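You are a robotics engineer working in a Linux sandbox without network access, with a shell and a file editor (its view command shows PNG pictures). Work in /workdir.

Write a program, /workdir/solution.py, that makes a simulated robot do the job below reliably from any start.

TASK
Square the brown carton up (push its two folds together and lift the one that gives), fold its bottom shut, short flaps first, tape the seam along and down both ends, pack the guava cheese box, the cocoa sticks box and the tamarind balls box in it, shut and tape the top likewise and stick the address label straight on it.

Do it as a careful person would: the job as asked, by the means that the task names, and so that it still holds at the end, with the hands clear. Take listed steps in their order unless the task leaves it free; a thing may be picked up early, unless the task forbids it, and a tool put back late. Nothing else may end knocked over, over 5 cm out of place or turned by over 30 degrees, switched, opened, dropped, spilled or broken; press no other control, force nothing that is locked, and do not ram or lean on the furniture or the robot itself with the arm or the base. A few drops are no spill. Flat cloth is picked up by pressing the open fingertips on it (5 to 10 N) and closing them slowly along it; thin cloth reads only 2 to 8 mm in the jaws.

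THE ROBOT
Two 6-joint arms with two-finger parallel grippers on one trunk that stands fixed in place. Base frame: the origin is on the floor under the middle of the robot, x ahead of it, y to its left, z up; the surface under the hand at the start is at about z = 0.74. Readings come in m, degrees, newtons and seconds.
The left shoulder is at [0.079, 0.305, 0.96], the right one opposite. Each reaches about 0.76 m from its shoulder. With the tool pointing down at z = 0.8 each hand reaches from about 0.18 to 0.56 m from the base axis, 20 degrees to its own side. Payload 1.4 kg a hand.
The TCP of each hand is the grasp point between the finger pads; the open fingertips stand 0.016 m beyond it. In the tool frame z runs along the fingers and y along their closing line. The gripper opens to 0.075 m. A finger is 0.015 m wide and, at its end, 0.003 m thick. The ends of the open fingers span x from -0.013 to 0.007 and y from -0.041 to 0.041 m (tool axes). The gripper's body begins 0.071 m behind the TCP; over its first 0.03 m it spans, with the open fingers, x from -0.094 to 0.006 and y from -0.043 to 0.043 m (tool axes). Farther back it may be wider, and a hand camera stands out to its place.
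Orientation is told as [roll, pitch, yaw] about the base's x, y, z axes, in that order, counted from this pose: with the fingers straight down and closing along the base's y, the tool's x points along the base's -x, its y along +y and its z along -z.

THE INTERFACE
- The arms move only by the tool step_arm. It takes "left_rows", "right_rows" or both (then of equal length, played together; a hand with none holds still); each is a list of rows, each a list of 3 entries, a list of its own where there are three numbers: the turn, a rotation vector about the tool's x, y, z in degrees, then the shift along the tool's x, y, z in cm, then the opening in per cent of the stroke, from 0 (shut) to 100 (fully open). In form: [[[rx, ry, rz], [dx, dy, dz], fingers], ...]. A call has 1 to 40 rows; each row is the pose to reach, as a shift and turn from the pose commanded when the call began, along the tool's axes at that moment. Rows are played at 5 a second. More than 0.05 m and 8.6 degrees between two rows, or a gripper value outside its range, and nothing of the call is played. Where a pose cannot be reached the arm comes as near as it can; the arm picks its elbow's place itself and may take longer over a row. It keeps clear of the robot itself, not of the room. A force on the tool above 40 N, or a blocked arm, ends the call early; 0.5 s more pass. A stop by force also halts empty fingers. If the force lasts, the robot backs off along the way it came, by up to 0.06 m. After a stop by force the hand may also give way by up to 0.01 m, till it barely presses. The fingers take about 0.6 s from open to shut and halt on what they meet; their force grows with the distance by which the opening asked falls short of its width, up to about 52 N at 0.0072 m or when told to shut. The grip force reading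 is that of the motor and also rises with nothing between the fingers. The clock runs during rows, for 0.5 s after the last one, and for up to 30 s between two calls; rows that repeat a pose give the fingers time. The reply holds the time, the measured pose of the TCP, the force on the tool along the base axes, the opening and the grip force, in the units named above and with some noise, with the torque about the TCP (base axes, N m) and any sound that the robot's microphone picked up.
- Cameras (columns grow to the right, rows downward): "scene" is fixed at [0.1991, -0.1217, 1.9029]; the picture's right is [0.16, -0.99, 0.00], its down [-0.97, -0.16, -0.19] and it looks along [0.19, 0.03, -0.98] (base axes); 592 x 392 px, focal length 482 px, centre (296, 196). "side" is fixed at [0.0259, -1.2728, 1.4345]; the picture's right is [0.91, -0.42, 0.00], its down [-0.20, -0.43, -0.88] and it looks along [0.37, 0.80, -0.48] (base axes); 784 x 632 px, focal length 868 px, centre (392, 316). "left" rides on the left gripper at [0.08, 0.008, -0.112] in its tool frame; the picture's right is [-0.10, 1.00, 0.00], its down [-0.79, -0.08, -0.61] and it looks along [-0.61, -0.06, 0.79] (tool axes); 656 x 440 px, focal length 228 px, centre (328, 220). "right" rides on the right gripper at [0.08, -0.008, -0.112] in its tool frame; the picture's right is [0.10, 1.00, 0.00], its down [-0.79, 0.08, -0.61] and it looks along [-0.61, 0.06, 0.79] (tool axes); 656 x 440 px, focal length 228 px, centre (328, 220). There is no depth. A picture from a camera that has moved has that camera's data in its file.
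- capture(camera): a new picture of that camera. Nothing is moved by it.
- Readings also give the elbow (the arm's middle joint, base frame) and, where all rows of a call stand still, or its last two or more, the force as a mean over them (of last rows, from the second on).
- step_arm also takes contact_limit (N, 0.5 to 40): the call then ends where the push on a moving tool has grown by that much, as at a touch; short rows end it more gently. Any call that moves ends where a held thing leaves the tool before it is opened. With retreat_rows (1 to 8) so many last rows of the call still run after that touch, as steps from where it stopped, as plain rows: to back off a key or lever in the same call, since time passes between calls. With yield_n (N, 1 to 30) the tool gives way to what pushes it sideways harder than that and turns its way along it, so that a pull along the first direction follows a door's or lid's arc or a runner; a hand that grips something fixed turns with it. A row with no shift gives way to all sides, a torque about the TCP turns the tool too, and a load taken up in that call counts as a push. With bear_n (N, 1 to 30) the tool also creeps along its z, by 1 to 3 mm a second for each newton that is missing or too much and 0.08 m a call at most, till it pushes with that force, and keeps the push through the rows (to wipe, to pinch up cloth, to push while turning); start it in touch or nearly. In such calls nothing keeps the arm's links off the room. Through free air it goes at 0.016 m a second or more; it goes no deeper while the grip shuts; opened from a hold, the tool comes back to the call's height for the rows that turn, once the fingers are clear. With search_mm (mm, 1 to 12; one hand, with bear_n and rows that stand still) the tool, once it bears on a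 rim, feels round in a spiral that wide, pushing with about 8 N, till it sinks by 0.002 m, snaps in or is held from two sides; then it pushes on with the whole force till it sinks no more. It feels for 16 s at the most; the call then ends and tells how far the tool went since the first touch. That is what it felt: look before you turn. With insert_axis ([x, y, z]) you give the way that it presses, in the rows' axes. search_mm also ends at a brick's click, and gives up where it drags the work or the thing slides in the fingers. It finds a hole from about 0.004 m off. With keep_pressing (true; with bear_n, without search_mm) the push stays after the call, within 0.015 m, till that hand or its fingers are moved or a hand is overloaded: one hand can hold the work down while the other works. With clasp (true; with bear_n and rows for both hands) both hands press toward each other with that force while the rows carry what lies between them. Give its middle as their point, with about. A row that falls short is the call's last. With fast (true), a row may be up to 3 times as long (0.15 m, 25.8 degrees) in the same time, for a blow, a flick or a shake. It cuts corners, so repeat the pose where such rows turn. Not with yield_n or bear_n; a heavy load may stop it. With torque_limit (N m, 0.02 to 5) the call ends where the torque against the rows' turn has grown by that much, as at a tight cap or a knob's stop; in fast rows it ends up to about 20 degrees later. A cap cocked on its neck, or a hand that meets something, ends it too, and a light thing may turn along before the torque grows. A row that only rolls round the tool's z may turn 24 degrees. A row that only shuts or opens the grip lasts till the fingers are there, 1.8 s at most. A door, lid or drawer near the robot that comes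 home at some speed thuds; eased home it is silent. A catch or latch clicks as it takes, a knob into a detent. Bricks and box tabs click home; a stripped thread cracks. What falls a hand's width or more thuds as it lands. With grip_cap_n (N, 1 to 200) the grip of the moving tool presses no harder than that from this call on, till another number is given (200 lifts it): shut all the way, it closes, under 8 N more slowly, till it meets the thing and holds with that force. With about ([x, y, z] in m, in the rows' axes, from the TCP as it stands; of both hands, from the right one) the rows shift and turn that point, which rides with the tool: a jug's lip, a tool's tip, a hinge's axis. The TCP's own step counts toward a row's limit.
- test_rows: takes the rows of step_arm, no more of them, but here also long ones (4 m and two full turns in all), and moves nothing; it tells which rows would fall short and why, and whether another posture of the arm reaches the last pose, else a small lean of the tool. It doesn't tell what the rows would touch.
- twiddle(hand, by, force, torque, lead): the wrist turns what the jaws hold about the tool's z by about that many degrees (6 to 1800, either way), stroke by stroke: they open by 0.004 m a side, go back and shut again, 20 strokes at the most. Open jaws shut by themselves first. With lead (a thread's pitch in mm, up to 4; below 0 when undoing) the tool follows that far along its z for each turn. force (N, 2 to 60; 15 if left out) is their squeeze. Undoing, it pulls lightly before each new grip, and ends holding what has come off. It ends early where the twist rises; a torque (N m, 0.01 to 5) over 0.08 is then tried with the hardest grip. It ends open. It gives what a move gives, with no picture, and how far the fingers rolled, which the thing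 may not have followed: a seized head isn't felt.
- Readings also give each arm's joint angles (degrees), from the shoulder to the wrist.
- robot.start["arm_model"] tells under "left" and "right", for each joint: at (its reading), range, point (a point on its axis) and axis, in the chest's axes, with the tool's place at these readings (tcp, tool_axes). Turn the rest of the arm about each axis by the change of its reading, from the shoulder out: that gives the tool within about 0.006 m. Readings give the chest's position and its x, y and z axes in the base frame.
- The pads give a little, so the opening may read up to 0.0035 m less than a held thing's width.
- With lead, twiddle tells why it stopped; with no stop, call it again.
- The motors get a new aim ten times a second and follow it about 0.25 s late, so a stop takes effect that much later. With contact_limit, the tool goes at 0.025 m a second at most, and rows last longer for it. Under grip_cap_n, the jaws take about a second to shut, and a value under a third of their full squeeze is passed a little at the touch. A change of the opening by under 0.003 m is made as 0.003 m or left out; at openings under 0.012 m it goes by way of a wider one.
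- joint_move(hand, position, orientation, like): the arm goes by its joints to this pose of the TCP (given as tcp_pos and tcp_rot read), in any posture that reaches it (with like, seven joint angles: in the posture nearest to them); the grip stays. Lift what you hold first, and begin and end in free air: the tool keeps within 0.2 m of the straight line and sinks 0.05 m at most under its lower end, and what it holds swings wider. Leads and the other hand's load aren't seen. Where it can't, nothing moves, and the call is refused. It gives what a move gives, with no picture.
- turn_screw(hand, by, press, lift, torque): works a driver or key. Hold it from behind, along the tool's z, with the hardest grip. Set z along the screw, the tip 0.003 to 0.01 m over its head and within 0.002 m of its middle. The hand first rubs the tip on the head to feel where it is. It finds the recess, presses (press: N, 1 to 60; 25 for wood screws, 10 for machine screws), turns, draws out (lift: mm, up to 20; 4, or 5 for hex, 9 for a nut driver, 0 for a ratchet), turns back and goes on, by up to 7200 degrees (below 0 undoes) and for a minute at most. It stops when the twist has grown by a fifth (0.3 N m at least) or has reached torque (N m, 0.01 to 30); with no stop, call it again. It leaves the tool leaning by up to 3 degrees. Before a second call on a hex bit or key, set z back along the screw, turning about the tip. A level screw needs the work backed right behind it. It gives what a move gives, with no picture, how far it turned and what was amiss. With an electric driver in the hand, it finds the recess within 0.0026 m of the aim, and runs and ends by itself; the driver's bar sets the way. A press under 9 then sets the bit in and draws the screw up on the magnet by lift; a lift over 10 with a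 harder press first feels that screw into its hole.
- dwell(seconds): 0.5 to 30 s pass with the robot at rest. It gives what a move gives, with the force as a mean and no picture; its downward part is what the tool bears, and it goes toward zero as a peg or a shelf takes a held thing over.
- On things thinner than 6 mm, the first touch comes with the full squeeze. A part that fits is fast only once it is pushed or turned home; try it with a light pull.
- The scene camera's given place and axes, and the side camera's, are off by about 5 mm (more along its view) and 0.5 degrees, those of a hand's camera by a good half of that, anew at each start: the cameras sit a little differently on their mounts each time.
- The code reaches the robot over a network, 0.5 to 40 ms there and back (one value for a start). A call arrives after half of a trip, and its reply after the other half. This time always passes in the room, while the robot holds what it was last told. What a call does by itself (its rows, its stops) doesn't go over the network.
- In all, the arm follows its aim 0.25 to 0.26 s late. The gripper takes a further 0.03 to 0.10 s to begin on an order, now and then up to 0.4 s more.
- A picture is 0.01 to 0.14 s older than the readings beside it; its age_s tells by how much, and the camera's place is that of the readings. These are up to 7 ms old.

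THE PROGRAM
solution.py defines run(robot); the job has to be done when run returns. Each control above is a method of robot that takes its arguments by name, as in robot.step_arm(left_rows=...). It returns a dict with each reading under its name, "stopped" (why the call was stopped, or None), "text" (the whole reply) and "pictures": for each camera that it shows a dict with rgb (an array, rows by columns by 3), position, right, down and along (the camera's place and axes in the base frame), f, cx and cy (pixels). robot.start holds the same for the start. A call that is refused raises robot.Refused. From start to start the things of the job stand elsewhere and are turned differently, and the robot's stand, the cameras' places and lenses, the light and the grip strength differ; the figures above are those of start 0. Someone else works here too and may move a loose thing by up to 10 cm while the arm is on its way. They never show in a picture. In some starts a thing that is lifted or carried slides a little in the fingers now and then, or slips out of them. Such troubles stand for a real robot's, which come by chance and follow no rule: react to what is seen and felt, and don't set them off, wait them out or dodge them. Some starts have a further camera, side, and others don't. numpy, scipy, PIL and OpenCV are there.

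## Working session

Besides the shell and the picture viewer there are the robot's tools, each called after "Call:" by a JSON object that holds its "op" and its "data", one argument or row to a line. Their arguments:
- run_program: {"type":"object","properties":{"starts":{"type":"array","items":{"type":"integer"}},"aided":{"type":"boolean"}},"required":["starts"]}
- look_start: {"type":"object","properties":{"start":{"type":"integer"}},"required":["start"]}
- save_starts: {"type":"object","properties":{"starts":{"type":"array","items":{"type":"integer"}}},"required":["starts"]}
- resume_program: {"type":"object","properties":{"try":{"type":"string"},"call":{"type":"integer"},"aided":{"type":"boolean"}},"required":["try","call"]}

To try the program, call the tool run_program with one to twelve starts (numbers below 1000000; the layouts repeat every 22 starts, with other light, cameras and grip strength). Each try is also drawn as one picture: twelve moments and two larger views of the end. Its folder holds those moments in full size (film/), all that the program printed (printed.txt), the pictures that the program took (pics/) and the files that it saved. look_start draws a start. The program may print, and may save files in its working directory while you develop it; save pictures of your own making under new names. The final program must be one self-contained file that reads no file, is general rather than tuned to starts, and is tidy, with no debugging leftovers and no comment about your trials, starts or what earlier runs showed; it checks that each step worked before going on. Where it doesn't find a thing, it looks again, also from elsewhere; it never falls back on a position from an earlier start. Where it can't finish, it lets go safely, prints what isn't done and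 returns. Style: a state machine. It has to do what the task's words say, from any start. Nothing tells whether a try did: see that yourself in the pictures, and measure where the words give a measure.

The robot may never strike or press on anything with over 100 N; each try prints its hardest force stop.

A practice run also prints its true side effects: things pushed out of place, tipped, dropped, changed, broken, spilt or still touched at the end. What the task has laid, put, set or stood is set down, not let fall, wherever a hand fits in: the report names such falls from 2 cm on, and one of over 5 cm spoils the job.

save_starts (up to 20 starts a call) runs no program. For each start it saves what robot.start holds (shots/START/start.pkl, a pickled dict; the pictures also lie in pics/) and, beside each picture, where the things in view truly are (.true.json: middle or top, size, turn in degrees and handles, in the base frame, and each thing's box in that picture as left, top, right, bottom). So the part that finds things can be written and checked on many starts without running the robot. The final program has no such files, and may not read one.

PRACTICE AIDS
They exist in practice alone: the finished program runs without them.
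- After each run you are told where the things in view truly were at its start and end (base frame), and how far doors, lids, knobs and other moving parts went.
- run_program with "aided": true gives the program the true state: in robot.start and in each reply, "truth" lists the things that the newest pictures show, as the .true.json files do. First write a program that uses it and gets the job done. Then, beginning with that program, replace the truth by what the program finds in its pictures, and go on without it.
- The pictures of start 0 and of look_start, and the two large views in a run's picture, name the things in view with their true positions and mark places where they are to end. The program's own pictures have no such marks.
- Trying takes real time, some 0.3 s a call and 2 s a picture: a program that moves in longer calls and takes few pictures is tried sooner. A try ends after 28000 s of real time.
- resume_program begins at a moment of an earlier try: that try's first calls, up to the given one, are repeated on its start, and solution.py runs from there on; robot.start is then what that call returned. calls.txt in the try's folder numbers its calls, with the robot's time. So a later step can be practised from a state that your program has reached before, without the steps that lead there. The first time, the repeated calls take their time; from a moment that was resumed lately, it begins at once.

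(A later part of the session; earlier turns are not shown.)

```bash
cd /workdir; cat parts/f_rig.py parts/g_skills.py
```

```text
# ------------------------------------------------------------------------------ motion

class Rig:
    """Moves the arms in true coordinates, finds ways round things and takes pictures."""

    def __init__(self, robot, world):
        self.robot, self.world = robot, world
        self.left, self.right = self.arms = Arm('left'), Arm('right')
        self.scene, self.table_tints = Mount(), {}
        self.heard = []
        for arm in self.arms:
            arm.read(robot.start)
            arm.goal = arm.sent = arm.reading

    def other(self, arm):
        return self.right if arm is self.left else self.left

    def call(self, tool, **arguments):
        try:
            reply = getattr(self.robot, tool)(**arguments)
        except self.robot.Refused as refusal:
            raise Trouble(f'{tool} was refused: {refusal}') from None
        for arm in self.arms:
            arm.read(reply)
        for line in reply['text'].splitlines():
            if line.startswith('heard:'):
                self.heard += line.replace(',', ' ').split()[1:]
        return reply

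    def look(self, owner):
        camera = 'scene' if owner is self.scene else owner.name
        picture = self.call('capture', camera=camera)['pictures'][camera]
        return View(picture, owner, self.arms, self.table_tints)

    def play(self, paths, **options):
        """Run paths of one true pose and one opening a row; a stop on the way is trouble."""
        for start in range(0, len(next(iter(paths.values()))), 40):
            rows, last = {}, {}
            for arm, path in paths.items():
                poses, openings = zip(*path[start:start + 40])
                orders = [arm.order(pose) for pose in poses]
                last[arm], arm.jaws = (poses[-1], orders[-1]), openings[-1]
                rows[f'{arm.name}_rows'] = [
                    [arm.sent.turn_to(order).tolist(), (100 * (arm.sent.inverse() @ order.p)).tolist(),
                     100 * float(jaws) / FULL_OPENING] for order, jaws in zip(orders, openings)]
            reply = self.call('step_arm', **rows, **options)
            stop = reply['stopped'] or ('out of reach' if 'out of reach' in reply['text'] else None)
            for arm in paths:
                arm.goal, arm.sent = (arm.pose, arm.reading) if stop else last[arm]
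                arm.in_step &= not stop
            if stop:
                raise Trouble(f'a move was stopped: {stop}')

    def move_together(self, ways, speed=0.1, jaws=None, **options):
        """Move along straight lines through poses, as many for each arm; the jaws may change on the way."""
        ways = {arm: [arm.goal] + list(way) for arm, way in ways.items()}
        rows = np.max([[max(5 * norm(b.p - a.p) / speed, norm(a.turn_to(b)) / 6.5, 1e-3)
                        + norm((b.wrench - a.wrench)[:3]) / 2 for a, b in zip(way, way[1:])]
                       for way in ways.values()], 0)
        clock = np.r_[0, np.cumsum(rows)]
        ticks = np.linspace(0, clock[-1], math.ceil(clock[-1]) + 1)
        places = np.interp(ticks, clock, np.arange(len(clock)))
        legs = np.minimum(places.astype(int), len(rows) - 1)
        self.play({arm: list(zip([way[k].toward(way[k + 1], place - k) for k, place in zip(legs, places)],
                                 np.linspace(arm.jaws, arm.jaws if jaws is None else jaws, len(ticks))))
                   for arm, way in ways.items()}, **options)

    def move(self, arm, *way, speed=0.1, **options):
        self.move_together({arm: way}, speed, **options)

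    def grip(self, arm, jaws, force=200):
        arm.jaws = jaws
        self.move(arm, arm.goal, grip_cap_n=force)

    def settle(self, *arms):
        """Take up what the soft joints fall short of their aim in free air."""
        for arm in arms:
            arm.trim = np.clip(arm.trim + arm.joints(arm.goal) - arm.joints(arm.pose), -2.5, 2.5)
        self.move_together({arm: [arm.goal] for arm in arms})

    def shove(self, arm, goal, load):
        """Slide what the fingertips bear on to a goal, pushing harder for as long as they fall short."""
        force = load * (0.4 * unit(goal.p - arm.goal.p) - UP)
        self.move(arm, arm.goal.pressing(force), goal.pressing(force), speed=0.06)
        for _ in range(3):
            short = (goal @ TIP - arm.pose @ TIP) * (1, 1, 0)
            if norm(short) > 0.005:
                force = force + np.clip(220 * short, -4, 4)
                self.move(arm, goal.pressing(force))

    def travel(self, arm, goal, jaws=None):
        """Go to a pose by any free way, and set the jaws on the way."""
        jaws = arm.jaws if jaws is None or arm.load else jaws
        if jaws == arm.jaws and np.allclose(arm.joints(goal), arm.joints(arm.goal), atol=0.01):
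            return
        way = [arm.tool(q) for q in self.route(arm, arm.joints(goal), jaws)]
        arm.trim = np.zeros(6)
        if jaws != arm.jaws and len(way) > 1:
            self.move(arm, *way[:len(way) // 2], speed=0.2)
            way = way[len(way) // 2:]
        arm.jaws = jaws
        self.move(arm, *way, speed=0.2)
        if not arm.in_step:
            self.get_in_step(arm)

    def get_in_step(self, arm):
        """Rows count from the last command, which a stop leaves unknown: give an absolute one."""
        order = arm.order(arm.goal)
        turn = Rotation.from_matrix(order.R @ TOOL_DOWN).as_euler('xyz', degrees=True)
        try:
            reply = self.call('joint_move', hand=arm.name, position=order.p.tolist(),
                              orientation=turn.tolist(), like=list(arm.angles))
        except Trouble:
            return
        arm.in_step = not reply['stopped']
        arm.sent = order if arm.in_step else arm.reading

    def room(self, arm, q, obstacles, jaws=None, tip_weight=1):
        """The arm's least distance from the obstacles and from itself."""
        balls = arm.balls(q, jaws)
        outriggers = balls[-len(STALK) - len(arm.cargo):][2:]
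        gaps = obstacles.gaps(balls[3:]) * np.where(balls[3:, 3] < 0.0075, tip_weight, 1)
        return min(gaps.min(), ball_gap(outriggers, balls[:13]) + 0.015)

    def ease(self, arm, poses, obstacles, jaws=None):
        """The least margin that the poses leave, in degrees of a joint or in millimetres."""
        margin = math.inf
        for pose in poses:
            margin = min(margin, arm.slack(pose) - 2)
            if margin > 0:
                margin = min(margin, 1000 * self.room(arm, arm.joints(pose), obstacles, jaws, 3))
            if margin <= 0:
                break
        return margin

    def route(self, arm, goal, jaws):
        """Joint angles in small steps to a goal, by the shortest way over a random roadmap."""
        start, other = arm.joints(arm.goal), self.other(arm)
        obstacles, beside = self.world.obstacles(), other.balls(other.joints(other.goal))
        levers = np.array([1, 1, 0.8, 0.5, 0.45, 0.35])

        def room(q, opening):
            return min(self.room(arm, q, obstacles, opening), ball_gap(arm.balls(q, opening), beside))

        ends = [(start, arm.jaws, room(start, arm.jaws)), (goal, jaws, room(goal, jaws))]

        def free(q):
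            distances = [norm((q - end) * levers) for end, _, _ in ends]
            wanted = min(gap - 0.002 + 0.001 * far for (_, _, gap), far in zip(ends, distances))
            return room(q, ends[np.argmin(distances)][1]) >= min(wanted, 0.025)

        def steps(a, b):
            return np.linspace(a, b, int(norm((b - a) * levers) / 1.5) + 2)[1:]

        def clear(a, b):
            return all(map(free, RANDOM.permutation(steps(a, b))))

        if clear(start, goal):
            return steps(start, goal)
        shares = np.clip(RANDOM.uniform(-0.5, 1.5, (600, 1)), 0, 1)
        spread = RANDOM.uniform(3, 28, (600, 1)) / np.sqrt(levers)
        samples = np.clip(start + shares * (goal - start) + RANDOM.normal(0, spread), arm.LOW + 7, arm.HIGH - 7)
        nodes = np.array([start, goal, *itertools.islice(filter(free, samples), 200)])
        lengths = norm((nodes[:, None] - nodes) * levers)
        reached, heap = set(), [(0, 0, [0])]
        while heap:
            _, length, path = heapq.heappop(heap)
            here = path[-1]
            if here in reached or (here and not clear(nodes[path[-2]], nodes[here])):
                continue
            if here == 1:
                return np.vstack([steps(nodes[a], nodes[b]) for a, b in zip(path, path[1:])])
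            reached.add(here)
            for k in set(range(len(nodes))) - reached:
                farther = length + lengths[here, k]
                heapq.heappush(heap, (farther + lengths[k, 1], farther, path + [k]))
        raise Trouble(f'the {arm.name} arm finds no free way')


def least(*margins):
    """The least of some margins, given as functions; none is worked out once one has failed."""
    smallest = math.inf
    for margin in margins:
        if smallest > 0:
            smallest = min(smallest, margin())
    return smallest


def best_of(options, ease, enough=8):
    """The first option with enough ease, or else the easiest that is possible at all; and its ease."""
    best, most = None, 0
    for option in options:
        margin = ease(option)
        if margin > most:
            best, most = option, margin
        if margin >= enough:
            break
    return best, most


def choose(options, ease, what, enough=8):
    best, margin = best_of(options, ease, enough)
    if not margin:
        raise Trouble(f'there is no way to {what}')
    return best
# ------------------------------------------------------------------------------ skills

HOVER = 0.07
BOX_GRIP = 16
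GUN_JAWS = 0.05
BRACE_JAWS = 0.02


class Skills:
    """Looking at things, picking them up and putting them down."""

    def __init__(self, robot):
        self.world = World()
        self.rig = Rig(robot, self.world)
        self.left, self.right = self.rig.arms
        self.carton, self.gun, self.label = self.world.carton, self.world.gun, self.world.label

    def park(self, *arms):
        for arm in arms:
            self.rig.travel(arm, arm.tool(np.array([35.0 * arm.side, 0, 80, 40, 0, 0])), FULL_OPENING)

    def face(self, arm, target, dips=(60, 45, 75), distances=(0.3, 0.36, 0.25)):
        """Bring a hand to where its camera has a point in plain view."""
        obstacles, other = self.world.obstacles(), self.rig.other(arm)
        beside = other.balls(other.joints(other.goal))
        options = (viewpoint(target, aim(arm.bearing(target) + arm.side * swing, dip), distance)
                   for distance in distances for dip in dips for swing in (-25, 0, -45, 20))
        pose = choose(options, lambda pose: min(self.rig.ease(arm, [pose], obstacles, FULL_OPENING),
                                                1000 * ball_gap(arm.balls(arm.joints(pose)), beside)),
                      'get a look', 15)
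        self.rig.travel(arm, pose, FULL_OPENING)

    def find(self, thing, *arms):
        """Find a thing with the scene camera and these hands' cameras, or else from elsewhere."""
        rig = self.rig
        views = [rig.look(owner) for owner in (rig.scene, *arms)]
        if self.world.locate(thing, views):
            return views
        for arm in rig.arms:
            if not arm.load:
                self.park(arm)
        views = [rig.look(rig.scene)]
        for arm in rig.arms:
            if not arm.load:
                self.face(arm, thing.pose.p, distances=(0.36, 0.45, 0.6))
                views.append(rig.look(arm))
                self.park(arm)
        if not self.world.locate(thing, views):
            raise Trouble(f'the {thing.name} is not to be seen')
        return views

    def approach(self, thing, poses, jaws):
        """Bring hands to poses that were planned for a thing, and see that it is still there."""
        planned = thing.pose
        jaws = jaws if isinstance(jaws, dict) else dict.fromkeys(poses, jaws)
        for arm, pose in poses.items():
            self.rig.travel(arm, pose, jaws[arm])
        self.find(thing, *poses)
        if norm(thing.pose.p - planned.p) > 0.015 or norm(planned.turn_to(thing.pose)) > 8:
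            raise Moved(f'the {thing.name} has moved')
        for arm, pose in poses.items():
            self.rig.travel(arm, pose, jaws[arm])

    def close_in(self, ways, speed=0.05):
        """Go to the first pose of each hand's way, settle there and go on slowly."""
        self.rig.move_together({arm: way[:1] for arm, way in ways.items()})
        self.rig.settle(*ways)
        self.rig.move_together({arm: way[1:] for arm, way in ways.items()}, speed)

    def touch_down(self, arm, pose):
        """Set the fingertips down on what lies under a pose; gives how much higher that is."""
        self.close_in({arm: [pose.raised(0.014), pose.raised(-0.003).pressing(-3 * UP)]}, 0.03)
        return (arm.pose @ TIP - pose @ TIP)[2]

    def take(self, arm, thing, grip, jaws, force):
        """Grasp a thing from above; grip is the tool's pose in the thing's frame."""
        self.approach(thing, {arm: (thing.pose @ grip).raised(HOVER)}, jaws)
        pose = thing.pose @ grip
        self.close_in({arm: [pose.raised(0.04), pose]})
        self.rig.grip(arm, 0, force)
        if arm.opening < 0.01:
            raise Trouble(f'the {arm.name} hand missed the {thing.name}')
        arm.load, arm.grip, thing.on_table = thing, grip, False

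    def pinch(self, arm):
        self.rig.grip(arm, 0)
        if arm.opening < 0.001:
            raise Trouble(f'the {arm.name} hand missed the flap')

    def brace(self, arm, other_poses):
        """Hold the carton down by its shut upper side, clear of where the other hand has to go."""
        rig, other, obstacles, roof = self.rig, self.rig.other(arm), self.world.obstacles(), self.carton.roof
        beside = np.vstack([other.balls(other.joints(pose)) for pose in other_poses])

        def ease(pose):
            return least(lambda: rig.ease(arm, [pose.raised(0.012)], obstacles, BRACE_JAWS) - 8,
                         lambda: 1000 * ball_gap(arm.balls(arm.joints(pose), BRACE_JAWS), beside))

        pose = choose((tip_at(roof @ (arm.side * x, y, 0), aim(arm.side * azimuth, dip, arm.side * roll))
                       for y in (0, -0.03, 0.03) for x in (-0.01, -0.04, 0.04) for roll in (-40, -20, -60, 45)
                       for azimuth in range(-30, -106, -15) for dip in (56, 62, 48, 40)), ease, 'hold the carton down', 22)
        rig.travel(arm, pose.raised(0.03), BRACE_JAWS)
        rig.move(arm, pose, pose.pressing(-15 * UP), speed=0.05)

    def unbrace(self, arm):
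        if arm.goal.wrench.any():
            self.rig.move(arm, arm.goal.raised(0), arm.goal.raised(0.03))
            self.park(arm)

    def release(self, arm, jaws):
        """Let go of the thing held, which stands on something, and rise from it."""
        thing = arm.load
        thing.put(arm.goal @ arm.grip.inverse())
        arm.load, thing.on_table = None, True
        self.rig.grip(arm, jaws)
        self.rig.move(arm, arm.goal.raised(HOVER))

    def put_down(self, arm, place, jaws):
        pose = place @ arm.grip
        self.rig.travel(arm, pose.raised(0.03))
        self.close_in({arm: [pose.raised(0.015), pose.raised(-0.001)]}, 0.03)
        self.release(arm, jaws)

    def carry_box(self, box, places):
        """Move a box to the first of the places that one of the hands can bring it to."""
        rig, obstacles, jaws = self.rig, self.world.obstacles(but=[box]), box.size[1] + 0.022

        def ease(arm, pose):
            return rig.ease(arm, [pose, pose.raised(HOVER)], obstacles, jaws)

        holds = [(arm, box.grip(turn, lean, cant), box.grip(turn, lean, 0, cant))
                 for cant in (0, 10, -10, 20, -20) for lean in (0, 15, -15, 30, 45)
                 for turn in (0, 180) for arm in rig.arms]
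        holds = [(*hold, ease(hold[0], box.pose @ hold[1])) for hold in holds]
        holds = sorted((hold for hold in holds if hold[3] > 0), key=lambda hold: -min(hold[3], 8))[:6]
        place, (arm, grip, seated, _) = choose(
            itertools.product(places, holds),
            lambda way: min(way[1][3], ease(way[1][0], way[0] @ way[1][2])),
            f'move the {box.name}', min([8] + [hold[3] for hold in holds[:1]]))
        self.park(rig.other(arm))
        self.take(arm, box, grip, jaws, BOX_GRIP)
        rig.move(arm, arm.goal.raised(0.03))
        arm.grip = seated
        self.put_down(arm, place, jaws)
        self.find(box, arm)

    def free_places(self, thing, zones, spots, yaws, margin=0.035):
        """Poses of a thing on the table that are clear of some zones and of the other things."""
        others = [other.bulk() for other in self.world.things + [self.label] if other.on_table and other is not thing]
        others, zones = Solids(np.concatenate([[self.world.leaflet]] + others)), Solids(zones)
        for spot, yaw in itertools.product(spots, yaws):
            place = Pose(spot, rz(yaw))
            balls = placed(place, thing.balls)
            if zones.gap(balls) > 0 and others.gap(balls) > margin and self.world.depth_on_top(spot) > 0.06:
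                yield place

    def slide_gun(self, places):
        """Slide the tape gun by its handle to the first of the places that the hand can follow."""
        rig, gun, arm = self.rig, self.gun, self.right
        obstacles = self.world.obstacles(but=[gun])

        def ease(option):
            place, grip = option
            return rig.ease(arm, [(pose @ grip).raised(height) for pose in (place, gun.pose)
                                  for height in (0, HOVER)], obstacles, GUN_JAWS)

        place, grip = choose(itertools.product(places, gun.SLIDING_GRIPS), ease, 'move the tape gun')
        self.take(arm, gun, grip, GUN_JAWS, 200)
        rig.move(arm, *[gun.pose.toward(place, share) @ grip for share in np.linspace(0.2, 1, 5)], speed=0.06)
        rig.settle(arm)
        self.release(arm, GUN_JAWS)
        self.find(gun, arm)

    def plan_haul(self, carton, beds, places):
        """A way to carry the carton to one of these places and on to one of these beds; and its ease."""
        obstacles, hauls = self.world.obstacles(but=[self.carton]), []
        for bed in beds:
            after, laying = carton.tumbled(bed), carton.bed is None and bed is not None
            holds = ([(end, -end * slant) for end in (1, -1) for slant in (132, 134, 130)] if laying else
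                     itertools.product((0, -0.3, 0.3, -0.6, 0.6), sorted(range(-66, 67, 11), key=abs)))
            for (offset, slant), k, side in itertools.product(holds, (carton.FRONT, carton.BACK), (1, -1)):
                pinch, start = Pinch(after, k, offset, slant, side), carton.middle.turned(rx(180 * laying))
                hauls += [Haul(self.rig, obstacles, arm, pinch, start, tilt) for arm in self.rig.arms
                          for tilt in ((13, 17, 21) if carton.bed == carton.FRONT else (0,))]
        hauls = sorted((haul for haul in hauls if haul.ease > 0), key=lambda haul: haul.tilt / 2 - min(haul.ease, 12))

        @functools.cache
        def sequel(after, place):
            return math.inf if after.bed is None else self.plan_haul(after.at(place), [None], places[:24])[1]

        def ease(plan):
            place, lift, haul = plan
            return least(lambda: haul.ease, lambda: haul.ease_to(place @ haul.pinch.carton.stance(), lift),
                         lambda: sequel(haul.pinch.carton, place))

        return best_of(itertools.product(places, (0.025, 0.06), hauls[:80]), ease, min([8] + [haul.ease for haul in hauls[:1]]))


class Pinch:
    """A hold on one of the carton's upper flaps, by its edge or by its end, in the carton's frame."""

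    JAWS, DEPTH = 0.045, 0.019

    def __init__(self, carton, k, offset, slant, side):
        flap, width = carton.middle.inverse() @ carton.flap(k, carton.upper[k]), carton.wall(k)[1]
        axes, touched = rx(180 + slant) @ rz(90 * side), [3 * k + 1]
        self.by_end = abs(slant) > 90
        if self.by_end:
            tip, self.out = (0, offset * (width - self.DEPTH), 0.043), offset * axes[1]
            touched.append(3 * ((k - offset) % 4) + 1)
        else:
            tip, self.out = (0, offset * width, carton.FLAP - self.DEPTH), UP / axes[2, 2]
        self.pose = flap @ tip_at(tip, axes)
        self.carton, self.blocks = carton, carton.stance().inverse() @ carton.shape()
        self.untouched = np.delete(self.blocks, touched, 0)

    def room(self, pose):
        """The gap between the carton and the open hand at a pose."""
        finger = FINGER + (0, self.JAWS / 2, 0, 0)
        return min(Solids(self.untouched).gap(placed(pose, np.vstack([finger, finger * (1, -1, 1, 1)]))),
                   Solids(self.blocks).gap(placed(pose, np.vstack([PALM, STALK]))))


class Haul:
    """A plan to take the carton by a pinch. The jaws may come tilted: it follows them as it rises."""

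    def __init__(self, rig, obstacles, arm, pinch, start, tilt):
        self.rig, self.obstacles, self.arm, self.pinch = rig, obstacles, arm, pinch
        self.start, self.tilt = start, tilt
        self.ease = least(lambda: rig.ease(arm, self.way_in()[::-2], obstacles, Pinch.JAWS),
                          lambda: 3000 * pinch.room(pinch.pose))

    def taken(self):
        tool = (self.start @ self.pinch.pose).backed(0.008)
        return Pose(tool.p, rotation(self.tilt * np.cross(UP, tool.R[:, 2]))) @ Pose(-tool.p) @ self.start

    def way_in(self):
        return [self.taken() @ self.pinch.pose @ Pose(self.pinch.out * distance) for distance in (0.038, 0.03, 0)]

    def way_out(self, end):
        return [end @ self.pinch.pose @ Pose(self.pinch.out * distance) for distance in (0, 0.038)]

    def flight(self, end, lift):
        """The carton's frames in the air, with its lowest corner at a height above the table."""
        frames = [self.taken().toward(end, share) for share in np.linspace(0, 1, 9)]
        return [frame.raised(TABLE + lift - (frame @ self.pinch.blocks)[..., 2].min()) for frame in frames]

    def ease_to(self, end, lift):
        margin = self.rig.ease(self.arm, self.way_out(end), self.obstacles, Pinch.JAWS)
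        last = self.arm.joints(self.way_in()[-1])
        for frame in self.flight(end, lift) if margin > 0 else []:
            pose = frame @ self.pinch.pose
            q, carton = self.arm.joints(pose), self.pinch.carton
            margin = least(lambda: min(margin, 45 - np.abs(q - last).max()),
                           lambda: self.rig.ease(self.arm, [pose], self.obstacles, 0),
                           lambda: 1000 * Solids(frame @ self.pinch.blocks).gap(self.arm.balls(q)[:16]),
                           lambda: 1000 * self.obstacles.gap(placed(frame @ carton.stance().inverse(), carton.balls)))
            last = q
        return margin


class Strip:
    """A strip of tape in the laying. The gun's places are the roller's x and z from the rim, and its pitch."""

    END, TOP = Carton.LENGTH / 2 + Carton.CARD + Gun.RADIUS, Carton.CARD / 2 + Gun.RADIUS
    UP_WALL = np.array([(END, -0.052, 103), (END, -0.005, 103)])
    FIRST_HALF = np.array([(0.1, TOP, 92), (0.009, TOP, 75)])
    SECOND_HALF = np.array([(0.009, TOP, 75), (-0.1, TOP, 20)])
    DOWN_WALL = np.array([(-END, -0.006, 17), (-END, -0.046, 20)])
    PUSH, STEP = 5.5, 0.008

    def __init__(self, rig, carton):
        self.rig, self.carton, self.arm = rig, carton, rig.right
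        self.offset = np.zeros(3)

    def normal(self, place):
        return self.carton.pose.R @ (UP if place[1] > 0 else (np.sign(place[0]), 0, 0))

    def gun_at(self, place, push=0):
        """The tool pose that has the gun at a place, pushing its roller against the card."""
        (x, z, pitch), rim = place, self.carton.rim
        pose = tip_at(rim @ (x, 0, z) + self.offset, rim.R @ rx(90) @ rz(-pitch), Gun.ROLLER) @ self.arm.grip
        return pose.pressing(-push * self.normal(place), self.arm.grip.inverse() @ Gun.ROLLER)

    def feel(self, place):
        """The roller bears on the card here: note how far from its aim that is."""
        roller, normal = self.arm.grip.inverse() @ Gun.ROLLER, self.normal(place)
        self.offset += normal * (normal @ (self.arm.pose @ roller - self.arm.goal @ roller))

    def roll(self, stretch, rips):
        """Roll along a stretch, on which the tape is heard to rip off its roll so many times."""
        rig, arm = self.rig, self.arm
        places = np.linspace(*stretch, math.ceil(norm((stretch[1] - stretch[0])[:2]) / self.STEP) + 1)
        rig.heard.clear()
        for push in (self.PUSH, 1.4 * self.PUSH):
            rig.move(arm, self.gun_at(places[0]), self.gun_at(places[0], push), speed=0.04)
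            self.feel(places[0])
            log('   roll', self.offset * 1000, rig.heard, arm.force)
            for place in places:
                rig.move(arm, self.gun_at(place, push))
                n = rig.heard.count('rip'); DBG.append(f"{n}")
            self.feel(places[-1])
            log('      ', *DBG, self.offset * 1000, arm.force); DBG.clear()
            rig.move(arm, self.gun_at(places[-1]))
            if rig.heard.count('rip') >= rips:
                break
        if rig.heard.count('rip') < rips - 1 or 'snap' in rig.heard:
            raise Trouble('the tape did not take')

    def round_corner(self, last, coming):
        wall, top = sorted((last[1], coming[0]), key=lambda place: place[1])
        out, up = (0.014 * np.sign(wall[0]), 0, 0), (0, 0.012, 0)
        way = [wall + out, (wall[0], *top[1:]) + np.add(out, up), top + up]
        self.rig.move(self.arm, *map(self.gun_at, way[::1 if wall[0] > 0 else -1]), speed=0.06)

    def cut(self):
        """Tip the gun toward its blade and draw it off the wall till the tape snaps."""
        self.rig.move(self.arm, self.gun_at((-self.END - 0.03, -0.04, 52)), self.gun_at((-self.END - 0.1, 0.06, 70)))
        if 'snap' not in self.rig.heard:
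            raise Trouble('the tape was not cut')

DBG = []
def viewpoint(target, axes, distance):
    """The tool pose with these axes whose camera sees a point above the fingertips."""
    return Pose(target - axes @ (CAMERA + distance * unit((-0.27, 0, 1))), axes)


def by_distance(spots, point):
    return spots[np.argsort(norm(spots - point))]
```

```bash
cd /workdir; cat parts/h_job.py
```

```text
# ------------------------------------------------------------------------------ the job

class Job(Skills):
    """The states of the job. Each looks at how things stand, and does what is left to do."""

    def __init__(self, robot):
        super().__init__(robot)
        self.bench = self.squaring_place = None
        self.turning_spot = self.zones = self.gun_home = None

    # -------------------------------------------------------------------------- getting ready

    def survey(self):
        """Find all things, and calibrate the arms and the cameras on them."""
        rig, world = self.rig, self.world
        self.park(*rig.arms)
        views = [rig.look(rig.scene)]
        world.find_table(views)
        for thing in world.things:
            world.locate(thing, views)
        for arm in rig.arms:
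            for pose in self.survey_poses(arm):
                rig.travel(arm, pose)
                views.append(rig.look(arm))
            self.park(arm)
        fingers = [fingertip_term([view for view in views if view.owner is arm]) for arm in rig.arms]
        if self.carton.on_table or world.locate(self.carton, views):
            world.calibrate(views, [self.carton], (30, 20, 12, 8, 5), fingers)
        missing = [thing for thing in world.things if not world.locate(thing, views)]
        if missing or not world.locate_label(views):
            raise Trouble(f'the {(missing + [self.label])[0].name} is not to be seen')
        world.orient_flat_carton(views)
        world.calibrate(views, world.things + [self.label], (6, 4, 3, 2, 2), fingers)
        world.find_table(views)
        for arm in rig.arms:
            arm.goal = arm.pose
        self.gun_home = self.gun.pose

    def survey_poses(self, arm, count=10):
        """Poses well above the table, in postures that differ as much as they can."""
        obstacles = self.world.obstacles(floor=TABLE + 0.08)
        sights = [self.carton, self.carton, self.gun if arm is self.right else self.world.feeder]
        targets = [thing.pose.p for thing in sights if thing.on_table] or [BEST_BENCH]
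        poses = (viewpoint(RANDOM.choice(targets), aim(*RANDOM.uniform((-110, 15, -150), (110, 90, 150))),
                           RANDOM.uniform(0.25, 0.42)) for _ in range(4000))
        poses = list(itertools.islice((pose for pose in poses if self.rig.ease(arm, [pose], obstacles) > 25), 60))
        q = np.array([arm.joints(pose) for pose in [arm.goal] + poses])
        distances, chosen, tour = norm(q[:, None] - q), [0], [0]
        for _ in range(count):
            chosen.append(distances[chosen].min(0).argmax())
        while set(chosen) - set(tour):
            tour.append(min(set(chosen) - set(tour), key=lambda k: distances[tour[-1], k]))
        return [poses[k - 1] for k in tour[1:]]

    def lay_out(self):
        """Choose where to square the carton and where to work on it, clear of what has to stay."""
        rig, world, carton = self.rig, self.world, self.carton
        standing = world.obstacles([carton, self.gun, *world.boxes], floor=TABLE - 0.1)
        box = lattice((-0.11, -0.135, 0), (0.11, 0.135, 0.15))

        def places(turns):
            options = itertools.product(grid(BEST_BENCH - (0.03, 0.04, 0), 0.09, 0.12, 0.01), turns)
            options = sorted(options, key=lambda option: norm(np.r_[option[0] - BEST_BENCH, option[1] / 200]))
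            return (Pose(spot, rz(BENCH_YAW + turn)) for spot, turn in options)

        def room(place, points):
            return min(1000 * standing.gap(placed(place, points)) - 12, 1000 * world.depth_on_top(place.p) - 90)

        def squaring_ease(place):
            return least(lambda: room(place, lattice((-0.2, -0.125, 0), (0.25, 0.125, 0.07))),
                         lambda: rig.ease(self.left, [place @ FOLD_STOP], standing, 0),
                         lambda: rig.ease(self.right, [place @ fold_grip(a) for a in (2, 70, 140)], standing, 0))

        self.bench = choose(places([0]), lambda place: room(place, box), 'find room to work')
        self.squaring_place = choose(places([0, -8, 8, -16]), squaring_ease, 'find room to square the carton')
        goal = self.flat_goal.p
        self.turning_spot = choose(
            by_distance(grid(goal, 0.14, 0.14, 0.02), goal),
            lambda spot: min(min(1000 * standing.gap(placed(pose, FLAT_SHEET)), 1000 * world.depth_on_top(pose.p) - 60)
                             for pose in self.sliding_path(spot)[1:]), 'turn the flat carton', 25)
        self.zones = [self.bench @ block((-0.2, -0.16, 0), (0.25, 0.16, 0.2)),
                      self.squaring_place @ block((-0.18, -0.15, 0), (0.35, 0.15, 0.2))]

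    @property
    def flat_goal(self):
        return self.squaring_place @ Pose((Carton.WIDTH / 2, 0, 0))

    def sliding_path(self, spot):
        """The flat carton's poses on its way: to a spot, round on it, and on to its goal."""
        start, goal = self.carton.pose, self.flat_goal
        corners = [start, Pose(spot, start.R), Pose(spot, goal.R), goal]
        if norm(start.turn_to(goal)) < 10:
            corners = [start, goal]
        return [start] + [a.toward(b, share) for a, b in zip(corners, corners[1:]) for share in np.linspace(0.2, 1, 5)]

    def make_room(self):
        """Move the boxes out of the carton's way, and the gun to where it can be taken up."""
        rig, gun = self.rig, self.gun
        zones = self.zones + [pose @ block((-0.21, -0.155, 0), (0.21, 0.155, 0.1))
                              for pose in self.sliding_path(self.turning_spot)[1:]]
        for box in sorted(self.world.boxes, key=lambda box: box.x[0]):
            if Solids(zones).gap(placed(box.pose, box.balls)) < -0.008:
                spots = by_distance(grid((0.35, 0.15), 0.2, 0.3, 0.02), HANDOVER)
                self.carry_box(box, itertools.islice(self.free_places(box, zones, spots, range(-90, 270, 30)), 200))
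        obstacles = self.world.obstacles(but=[gun])

        def takeable(place):
            return rig.ease(self.right, [(place @ gun.GRIP).raised(height) for height in (0, HOVER)], obstacles, GUN_JAWS)

        if takeable(gun.pose) < 4 or Solids(zones).gap(placed(gun.pose, gun.balls)) < -0.008:
            places = self.free_places(gun, zones, grid(gun.x, 0.1, 0.12, 0.02), gun.x[2] + np.arange(0, 66, 5), 0.015)
            places = sorted(places, key=lambda place: norm(np.r_[place.p - gun.pose.p, gun.pose.turn_to(place) / 600]))
            self.slide_gun(itertools.islice((place for place in places if takeable(place) > 9), 20))
            raise Moved('the tape gun has been moved')

    def slide_carton(self):
        """Slide and turn the flat carton, stroke by stroke, to where it is to be squared."""
        for _ in range(16):
            turn = self.carton.pose.turn_to(self.flat_goal)[2]
            spot, tolerance = (self.turning_spot, 0.04) if abs(turn) > 6 else (self.flat_goal.p, 0.012)
            if norm(self.carton.pose.p - spot) > tolerance:
                self.drag(spot)
            elif abs(turn) > 6:
                self.nudge(turn)
            else:
                return
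        raise Trouble('the flat carton does not come to its place')

    def drag(self, spot):
        """Drag the flat carton under two fingertips to a spot."""
        rig, carton, arm = self.rig, self.carton, self.right
        obstacles = self.world.obstacles(but=[carton])

        def way(shift):
            return [arm.upright(place + (shift, 0, 0.009)) for place in (carton.pose.p, spot)]

        shift = choose((0, -0.03, -0.06, -0.09), lambda shift: rig.ease(arm, way(shift), obstacles), 'drag the carton')
        self.park(self.left)
        self.approach(carton, {arm: way(shift)[0].raised(HOVER)}, FULL_OPENING)
        first, last = way(shift)
        self.close_in({arm: [first.raised(0.015), first]}, 0.03)
        rig.shove(arm, last, 6)
        rig.move(arm, last, last.raised(HOVER))
        carton.x[:2] = spot[:2]
        self.find(carton, arm)

    def nudge(self, turn):
        """Turn the flat carton by a part of an angle, pushing at its edge next to a corner."""
        rig, carton = self.rig, self.carton
        obstacles, standing = (self.world.obstacles([carton], floor) for floor in (TABLE - 0.01, TABLE - 0.1))

        def stroke(arm, point, inward, angle):
            pivot = Pose(np.cross(UP, inward) * 0.11 ** 2 / np.cross(point, inward)[2])
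            places = [carton.pose @ pivot.turned(rz(share * angle)) @ pivot.inverse() for share in np.linspace(0, 1, 5)]
            tips = [places[0] @ (point - 0.028 * inward)] + [place @ (point - 0.002 * inward) for place in places]
            return places, [arm.upright(tip + 0.002 * UP) for tip in tips]

        def ease(option):
            places, way = stroke(*option)
            return min(rig.ease(option[0], way + [way[0].raised(HOVER), way[-1].raised(HOVER)], obstacles, 0),
                       1000 * self.world.depth_on_top(places[-1].p) - 50,
                       *[1000 * standing.gap(placed(place, FLAT_SHEET)) for place in places[1:]])

        sense = np.sign(turn)
        pushes = [(arm, end * np.array(point), end * np.array(inward)) for arm in rig.arms[::-1] for end in (1, -1)
                  for point, inward in (((0.145, -0.122 * sense, 0), (0, sense, 0)), ((0.177, 0.095 * sense, 0), (-1, 0, 0)))]
        pushes.sort(key=lambda push: norm(stroke(*push, 20 * sense)[0][-1].p - self.turning_spot))
        option = choose([(*push, sense * min(abs(turn), most)) for most in (35, 20, 10) for push in pushes],
                        ease, 'turn the flat carton', 12)
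        arm = option[0]
        self.park(rig.other(arm))
        self.approach(carton, {arm: stroke(*option)[1][0].raised(HOVER)}, 0)
        places, way = stroke(*option)
        self.close_in({arm: [way[0].raised(0.012)] + way})
        rig.move(arm, way[-1].raised(HOVER))
        carton.put(places[-1])
        self.find(carton, arm)

    # -------------------------------------------------------------------------- the carton

    def square(self):
        """Open the carton, and bend it as far past square as it then springs back."""
        for height in (0.0035, 0.0015, 0.0055, 0) * 2:
            if self.carton.corner > 84.5:
                return
            self.push_folds(height)
            self.measure_corner()
        raise Trouble('the carton does not stay square')

    def push_folds(self, height, bend=145):
        """Push the two folds together, lift the one that gives and swing it over to an angle.

        The flat carton gives only to a push between its two layers, at this height over the table.
        """
        rig, carton, left, right = self.rig, self.carton, self.left, self.right
        start, inset = carton.corner, 0.008 * (carton.corner > 55)

        def fold(corner):
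            return carton.base @ fold_grip(corner).moved((-inset, 0, height))

        def pushed(corner):
            push, down = (np.interp(corner, FOLD_FORCES[0], forces) for forces in FOLD_FORCES[1:])
            return {left: stop.pressing(0.9 * push * outward - 6 * UP),
                    right: fold(corner).pressing(-push * outward - down * UP)}

        def swing(first, last, arms=rig.arms):
            rig.move_together({arm: [pushed(corner)[arm] for corner in np.linspace(first, last, 8)] for arm in arms}, 0.04)
            return norm(left.pose @ TIP - right.pose @ TIP)

        self.approach(carton, {left: (carton.base @ FOLD_STOP).raised(0.05), right: fold(start).backed(0.06)}, 0)
        stop, outward = carton.base @ FOLD_STOP, carton.base.R[:, 0]
        self.touch_down(left, stop)
        if start < 6:
            height += self.touch_down(right, fold(2).moved(0.014 * outward - height * UP))
            rig.move(right, fold(2).moved(0.014 * outward), fold(2), speed=0.03)
            if swing(2, 2) - swing(2, 45) < 0.012:
                swing(45, 2)
                rig.move_together({left: [stop, stop.backed(0.05)], right: [fold(2), fold(2).backed(0.05)]})
                return
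            start = 45
        else:
            self.close_in({right: [fold(start).backed(0.015), fold(start)]})
        swing(start, 94)
        rig.move(left, stop, stop.backed(0.01), stop.moved(0.06 * UP - 0.15 * outward))
        swing(94, bend, [right])
        rig.move(right, *[fold(corner).pressing(-down * UP) for corner, down in np.linspace((bend, 4), (92, 0), 6)],
                 fold(88).backed(0.06), speed=0.06)
        carton.shear(88)

    def measure_corner(self):
        """See at what angle the walls of the lying carton have come to rest."""
        rig, carton = self.rig, self.carton
        for arm in rig.arms:
            self.face(arm, carton.base.p + 0.07 * UP)
        evidence = self.world.evidence(carton, [rig.look(owner) for owner in (rig.scene, *rig.arms)])

        def fits(corner):
            carton.shear(corner)
            return agreement(evidence, carton.pose @ inner_points(carton, 300)[None]).mean()

        carton.shear(max(range(2, 110, 3), key=fits))
        self.world.fit_shape(self.find(carton, *rig.arms))

    def carry(self, beds, places):
        """Carry the carton by a flap to one of these places, to lie on one of these walls or to stand."""
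        rig, carton = self.rig, self.carton
        plan = self.plan_haul(carton, beds, places)[0]
        if not plan:
            raise Trouble('there is no way to carry the carton')
        place, lift, haul = plan
        arm, after, body = haul.arm, haul.pinch.carton.at(place), carton.middle.inverse() @ haul.start
        helper = rig.other(arm)
        self.park(helper)
        self.approach(carton, {arm: haul.way_in()[0]}, Pinch.JAWS)
        haul.start = carton.middle @ body
        ready, taken = haul.way_in()[1:]
        if haul.pinch.by_end:
            self.brace(helper, [ready, taken])
            taken = taken.pressing(3 * unit(taken.p - ready.p))
        self.close_in({arm: [ready, taken]})
        self.pinch(arm)
        self.unbrace(helper)
        rig.move(arm, *[frame @ haul.pinch.pose for frame in haul.flight(after.middle, lift)])
        down, clear = haul.way_out(after.middle)
        rig.move(arm, down, speed=0.04)
        carton.x, carton.bed = after.x, after.bed
        if haul.pinch.by_end:
            self.brace(helper, [down, clear])
        rig.grip(arm, 0.014 if haul.pinch.by_end else Pinch.JAWS)
        rig.move(arm, clear)
        self.unbrace(helper)
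        if carton.bed is None:
            carton.name_sides(BENCH_YAW)
        self.look_over()

    def centre(self):
        """Set the standing carton on the bench, unless it stands there."""
        carton, bench = self.carton, self.bench
        if norm(carton.pose.p - bench.p) > 0.012 or norm(carton.pose.turn_to(bench)) > 3:
            self.carry([None], [bench, bench.turned(rz(180))])

    def tumble(self, *beds):
        """Give the carton a quarter turn, on to one of these walls or to stand."""
        turns = sorted(range(0, 360, 15), key=lambda turn: abs(nearest(turn, 0)))
        self.carry(beds, [self.bench @ Pose((0, -back, 0), rz(turn)) for back in (0, 0.03, 0.06) for turn in turns])

    def push_into_reach(self):
        """Push the lying carton away along an arc, till a hand has room to take its upper flap."""
        rig, carton, arm = self.rig, self.carton, self.right
        obstacles = self.world.obstacles([carton], TABLE - 0.1)

        def places(length, radius):
            pivot = Pose((radius, 0, 0))
            return [carton.pose @ pivot.turned(rz(-math.degrees(arc / radius))) @ pivot.inverse()
                    for arc in np.linspace(0, length, 5)]

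        def way(length, radius):
            fingers = tip_at((-0.1 ** 2 / radius, -0.135, 0.132), aim(90, 88))
            return [carton.pose @ fingers.moved((0, -0.02, 0))] + [place @ fingers for place in places(length, radius)]

        def ease(arc):
            return least(lambda: min(1000 * obstacles.gap(placed(place, carton.balls)) for place in places(*arc)[2:]) - 5,
                         lambda: rig.ease(arm, way(*arc), obstacles),
                         lambda: self.plan_haul(carton.at(places(*arc)[-2]), [None], [self.bench])[1])

        arc = choose(itertools.product((0.02, 0.035, 0.05, 0.07, 0.1), (0.2, 0.13, 0.4, 2)), ease, 'get at the carton', 5)
        self.park(self.left)
        self.approach(carton, {arm: way(*arc)[0].raised(0.035)}, FULL_OPENING)
        poses = way(*arc)
        self.close_in({arm: poses + [poses[-2].raised(0.03)]})
        carton.put(places(*arc)[-1])
        self.look_over()

    def stand_up(self):
        carton = self.carton
        if carton.bed == carton.FRONT and self.plan_haul(carton, [None], [self.bench])[1] < 2:
            self.push_into_reach()
            raise Moved('the carton has been pushed into reach')
        if carton.bed is not None:
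            self.tumble(None)
        self.centre()

    def lay_on_end(self):
        if self.carton.bed is None:
            self.tumble(Carton.LEFT, Carton.RIGHT)

    # -------------------------------------------------------------------------- the flaps

    def fold_flaps(self):
        """Fold the short flaps in, and the long ones over them till they hold them down."""
        self.centre()
        self.fold_short_flaps()
        self.fold_long_flaps()
        self.look_over()

    def fold_short_flaps(self):
        """Push both short flaps in at once, and lay the right hand's slanted edge across both."""
        rig, carton, left, right = self.rig, self.carton, self.left, self.right

        def push(arm, angle):
            flap = carton.flap(1 - arm.side, angle)
            axes = carton.pose.R @ (aim(10, 36) if arm is left else aim(180, 52, 180))
            pose = tip_at(flap @ (-0.006, 0, 0.052), axes)
            return pose.pressing(np.interp(angle, (0, 10, 100), (0, 2, 4.5)) * flap.R[:, 0])

        self.approach(carton, {arm: push(arm, -35) for arm in rig.arms}, 0)
        self.close_in({arm: [push(arm, angle) for angle in (-15, 0, 10, 24)] for arm in rig.arms}, 0.015)
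        rig.move_together({arm: [push(arm, angle) for angle in np.linspace(32, 94 - 4 * arm.side, 8)] for arm in rig.arms}, 0.04)
        across = tip_at(carton.rim @ (-0.05, -0.021, 0.001), right.goal.R)
        rig.move(right, right.goal.raised(0.04), across.raised(0.06), across.raised(0.04), across.pressing(-4 * UP, SLANT), speed=0.07)
        rig.move_together({left: [push(left, 70)], right: [across.pressing(-9 * UP, (TIP + SLANT) / 2)]}, 0.04)
        rig.move(left, left.goal.backed(0.07))
        carton.upper[::2] = 88

    def fold_long_flaps(self):
        """Fold the long flaps flat, and let them spring back.

        A push slides the carton unless the other hand holds it. So the left hand takes the far flap
        by its end and turns it halfway, the right pushes the near one down, and the left opens
        and bears down on both.
        """
        rig, carton, left, right = self.rig, self.carton, self.left, self.right
        obstacles = self.world.obstacles(but=[carton])

        def hold(dip, angle, roll=None, jaws=carton.CARD):
            axes = carton.flap(carton.BACK, angle if roll is None else roll).R @ rx(270 - dip) @ rz(90)
            return tip_at(carton.flap(carton.BACK, angle) @ (-0.002, -0.078, 0.047), axes, FINGER_EDGE + (0, jaws / 2, 0))

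        def bearing(angle, *rest):
            pose, (force, lever) = hold(dip, angle, *rest), (np.interp(angle, CREASE[0], row) for row in CREASE[1:])
            return pose.pressing(-force * UP, pose.inverse() @ carton.flap(carton.BACK, 90) @ (0, -0.07, lever))

        def push(azimuth, angle):
            flap = carton.flap(carton.FRONT, angle)
            pose = tip_at(flap @ (-0.005, 0.015, 0.056), carton.pose.R @ aim(azimuth, 55), (0.004, 0, 0.016))
            return pose.pressing(np.interp(angle, (0, 10, 90), (0, 2, 9)) * flap.R[:, 0])

        dip = choose((25, 32, 18, 38), lambda dip: rig.ease(left, [hold(dip, 0), hold(dip, 48), hold(dip, 90, 0, FLAP_JAWS)],
                                                            obstacles, FLAP_JAWS), 'take the far flap')
        azimuth = choose((150, 135, 165, 120), lambda azimuth: rig.ease(right, [push(azimuth, -30), push(azimuth, 90)],
                                                                        obstacles, 0), 'push the near flap')
        rig.travel(left, hold(dip, 0).backed(0.055), FLAP_JAWS)
        self.find(carton, left)
        self.close_in({left: [hold(dip, 0).backed(0.04), hold(dip, 0)]})
        self.pinch(left)
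        rig.move(left, *map(bearing, np.linspace(0, 40, 8)), speed=0.04)
        rig.move(right, right.goal.raised(0.02), right.goal.raised(0.1))
        rig.move(left, bearing(48), speed=0.04)
        carton.upper[carton.BACK] = 48
        rig.travel(right, push(azimuth, -30))
        self.close_in({right: [push(azimuth, angle) for angle in np.linspace(-15, 92, 10)]}, 0.04)
        left.jaws = carton.CARD
        rig.move(left, bearing(52, 48, FLAP_JAWS / 2), bearing(58, 40, FLAP_JAWS), speed=0.02, jaws=FLAP_JAWS)
        rig.move(left, *[bearing(angle, roll, FLAP_JAWS) for angle, roll in np.linspace((64, 32), (92, 0), 4)], speed=0.04)
        rig.move_together({left: [hold(dip, angle, 0, FLAP_JAWS) for angle in (75, 60, 45)],
                           right: [push(azimuth, angle).raised(0) for angle in (75, 60, 45)]}, 0.04)
        rig.move_together({arm: [arm.goal.backed(0.04).raised(0.03)] for arm in rig.arms})
        carton.upper[1::2] = 43

    # -------------------------------------------------------------------------- the tape

    def tape(self):
        """Tape the seam in one strip: up the right wall, along the top and down the left wall."""
        rig, carton, left, right = self.rig, self.carton, self.left, self.right
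        if not right.load:
            self.take(right, self.gun, Gun.GRIP, GUN_JAWS, 200)
            rig.move(right, right.goal.raised(HOVER))
        strip = Strip(rig, carton)

        def flatten(height):
            return tip_at(carton.rim @ (-0.07, 0, height), carton.pose.R @ aim(0, 32), FINGER_EDGE)

        rig.travel(right, strip.gun_at(strip.UP_WALL[0] + (0.05, 0, 0)))
        self.approach(carton, {left: flatten(0.06).backed(0.07)}, 0.07)
        self.close_in({left: [flatten(0.065), flatten(0.04)]})
        rig.move(left, flatten(0.025).pressing(-8 * UP), flatten(0.002).pressing(-21 * UP), speed=0.04, jaws=0.03)
        rig.move(right, strip.gun_at(strip.UP_WALL[0] + (0.015, 0, 0)))
        strip.roll(strip.UP_WALL, 3)
        strip.round_corner(strip.UP_WALL, strip.FIRST_HALF)
        strip.roll(strip.FIRST_HALF, 6)
        rig.move(left, flatten(0.002), flatten(0.04))
        carton.upper[:] = 90
        self.park(left)
        strip.roll(strip.SECOND_HALF, 6)
        strip.round_corner(strip.SECOND_HALF, strip.DOWN_WALL)
        self.brace(left, map(strip.gun_at, strip.DOWN_WALL))
        strip.roll(strip.DOWN_WALL, 3)
        rig.move(right, strip.gun_at(strip.DOWN_WALL[1] - (0.015, 0, 0)))
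        self.unbrace(left)
        strip.cut()

    def put_gun_down(self):
        if self.right.load:
            self.put_down(self.right, self.gun.pose, GUN_JAWS)
            self.find(self.gun, self.right)

    def look_over(self):
        for arm in self.rig.arms:
            self.face(arm, self.carton.rim.p)
        self.world.fit_shape(self.find(self.carton, *self.rig.arms))


BEST_BENCH = np.array([0.425, -0.11, TABLE])
BENCH_YAW = -94
SLANT = np.array([-0.094, 0, -0.05])
FINGER_EDGE = np.array([0.007, 0, 0.016])
FLAP_JAWS = 0.04
CREASE = ((0, 10, 48, 90), (0, 1.5, 7.5, 10.5), (0.07, 0.07, 0.037, 0.047))
HANDOVER = np.array([0.33, 0.06, TABLE])
FLAT_SHEET = lattice((-0.178, -0.122, 0), (0.178, 0.122, 0))
FOLD_STOP = tip_at((-Carton.LENGTH / 2 - 0.007, 0, 0.0015), aim(0, 55, -90))
FOLD_FORCES = ((2, 15, 30, 45, 65, 94, 115, 140), (15, 15, 12, 8, 6, 3.5, 0.5, 0), (0, 1, 2, 3, 5, 10, 9, 6))


def fold_grip(corner):
    """The pose that pushes at the free fold, in the frame of the wall on the table."""
    c, s = cos_sin(corner)
    return tip_at((Carton.LENGTH / 2 + Carton.WIDTH * c, 0, Carton.WIDTH * s - 0.0034), aim(180, 45, 90))


STATES = [('survey the table', Job.survey),
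          ('lay out the work', Job.lay_out),
          ('make room', Job.make_room),
          ('slide the flat carton into reach', Job.slide_carton),
          ('square the carton up', Job.square),
          ('stand it on its top', Job.stand_up),
          ('fold the bottom shut', Job.fold_flaps),
          ('tape the bottom', Job.tape),
          ('put the tape gun down', Job.put_gun_down),
          ('lay the carton on its end', Job.lay_on_end),
          ('stand it on its bottom', Job.stand_up),
          ('look', Job.look_over)]
```

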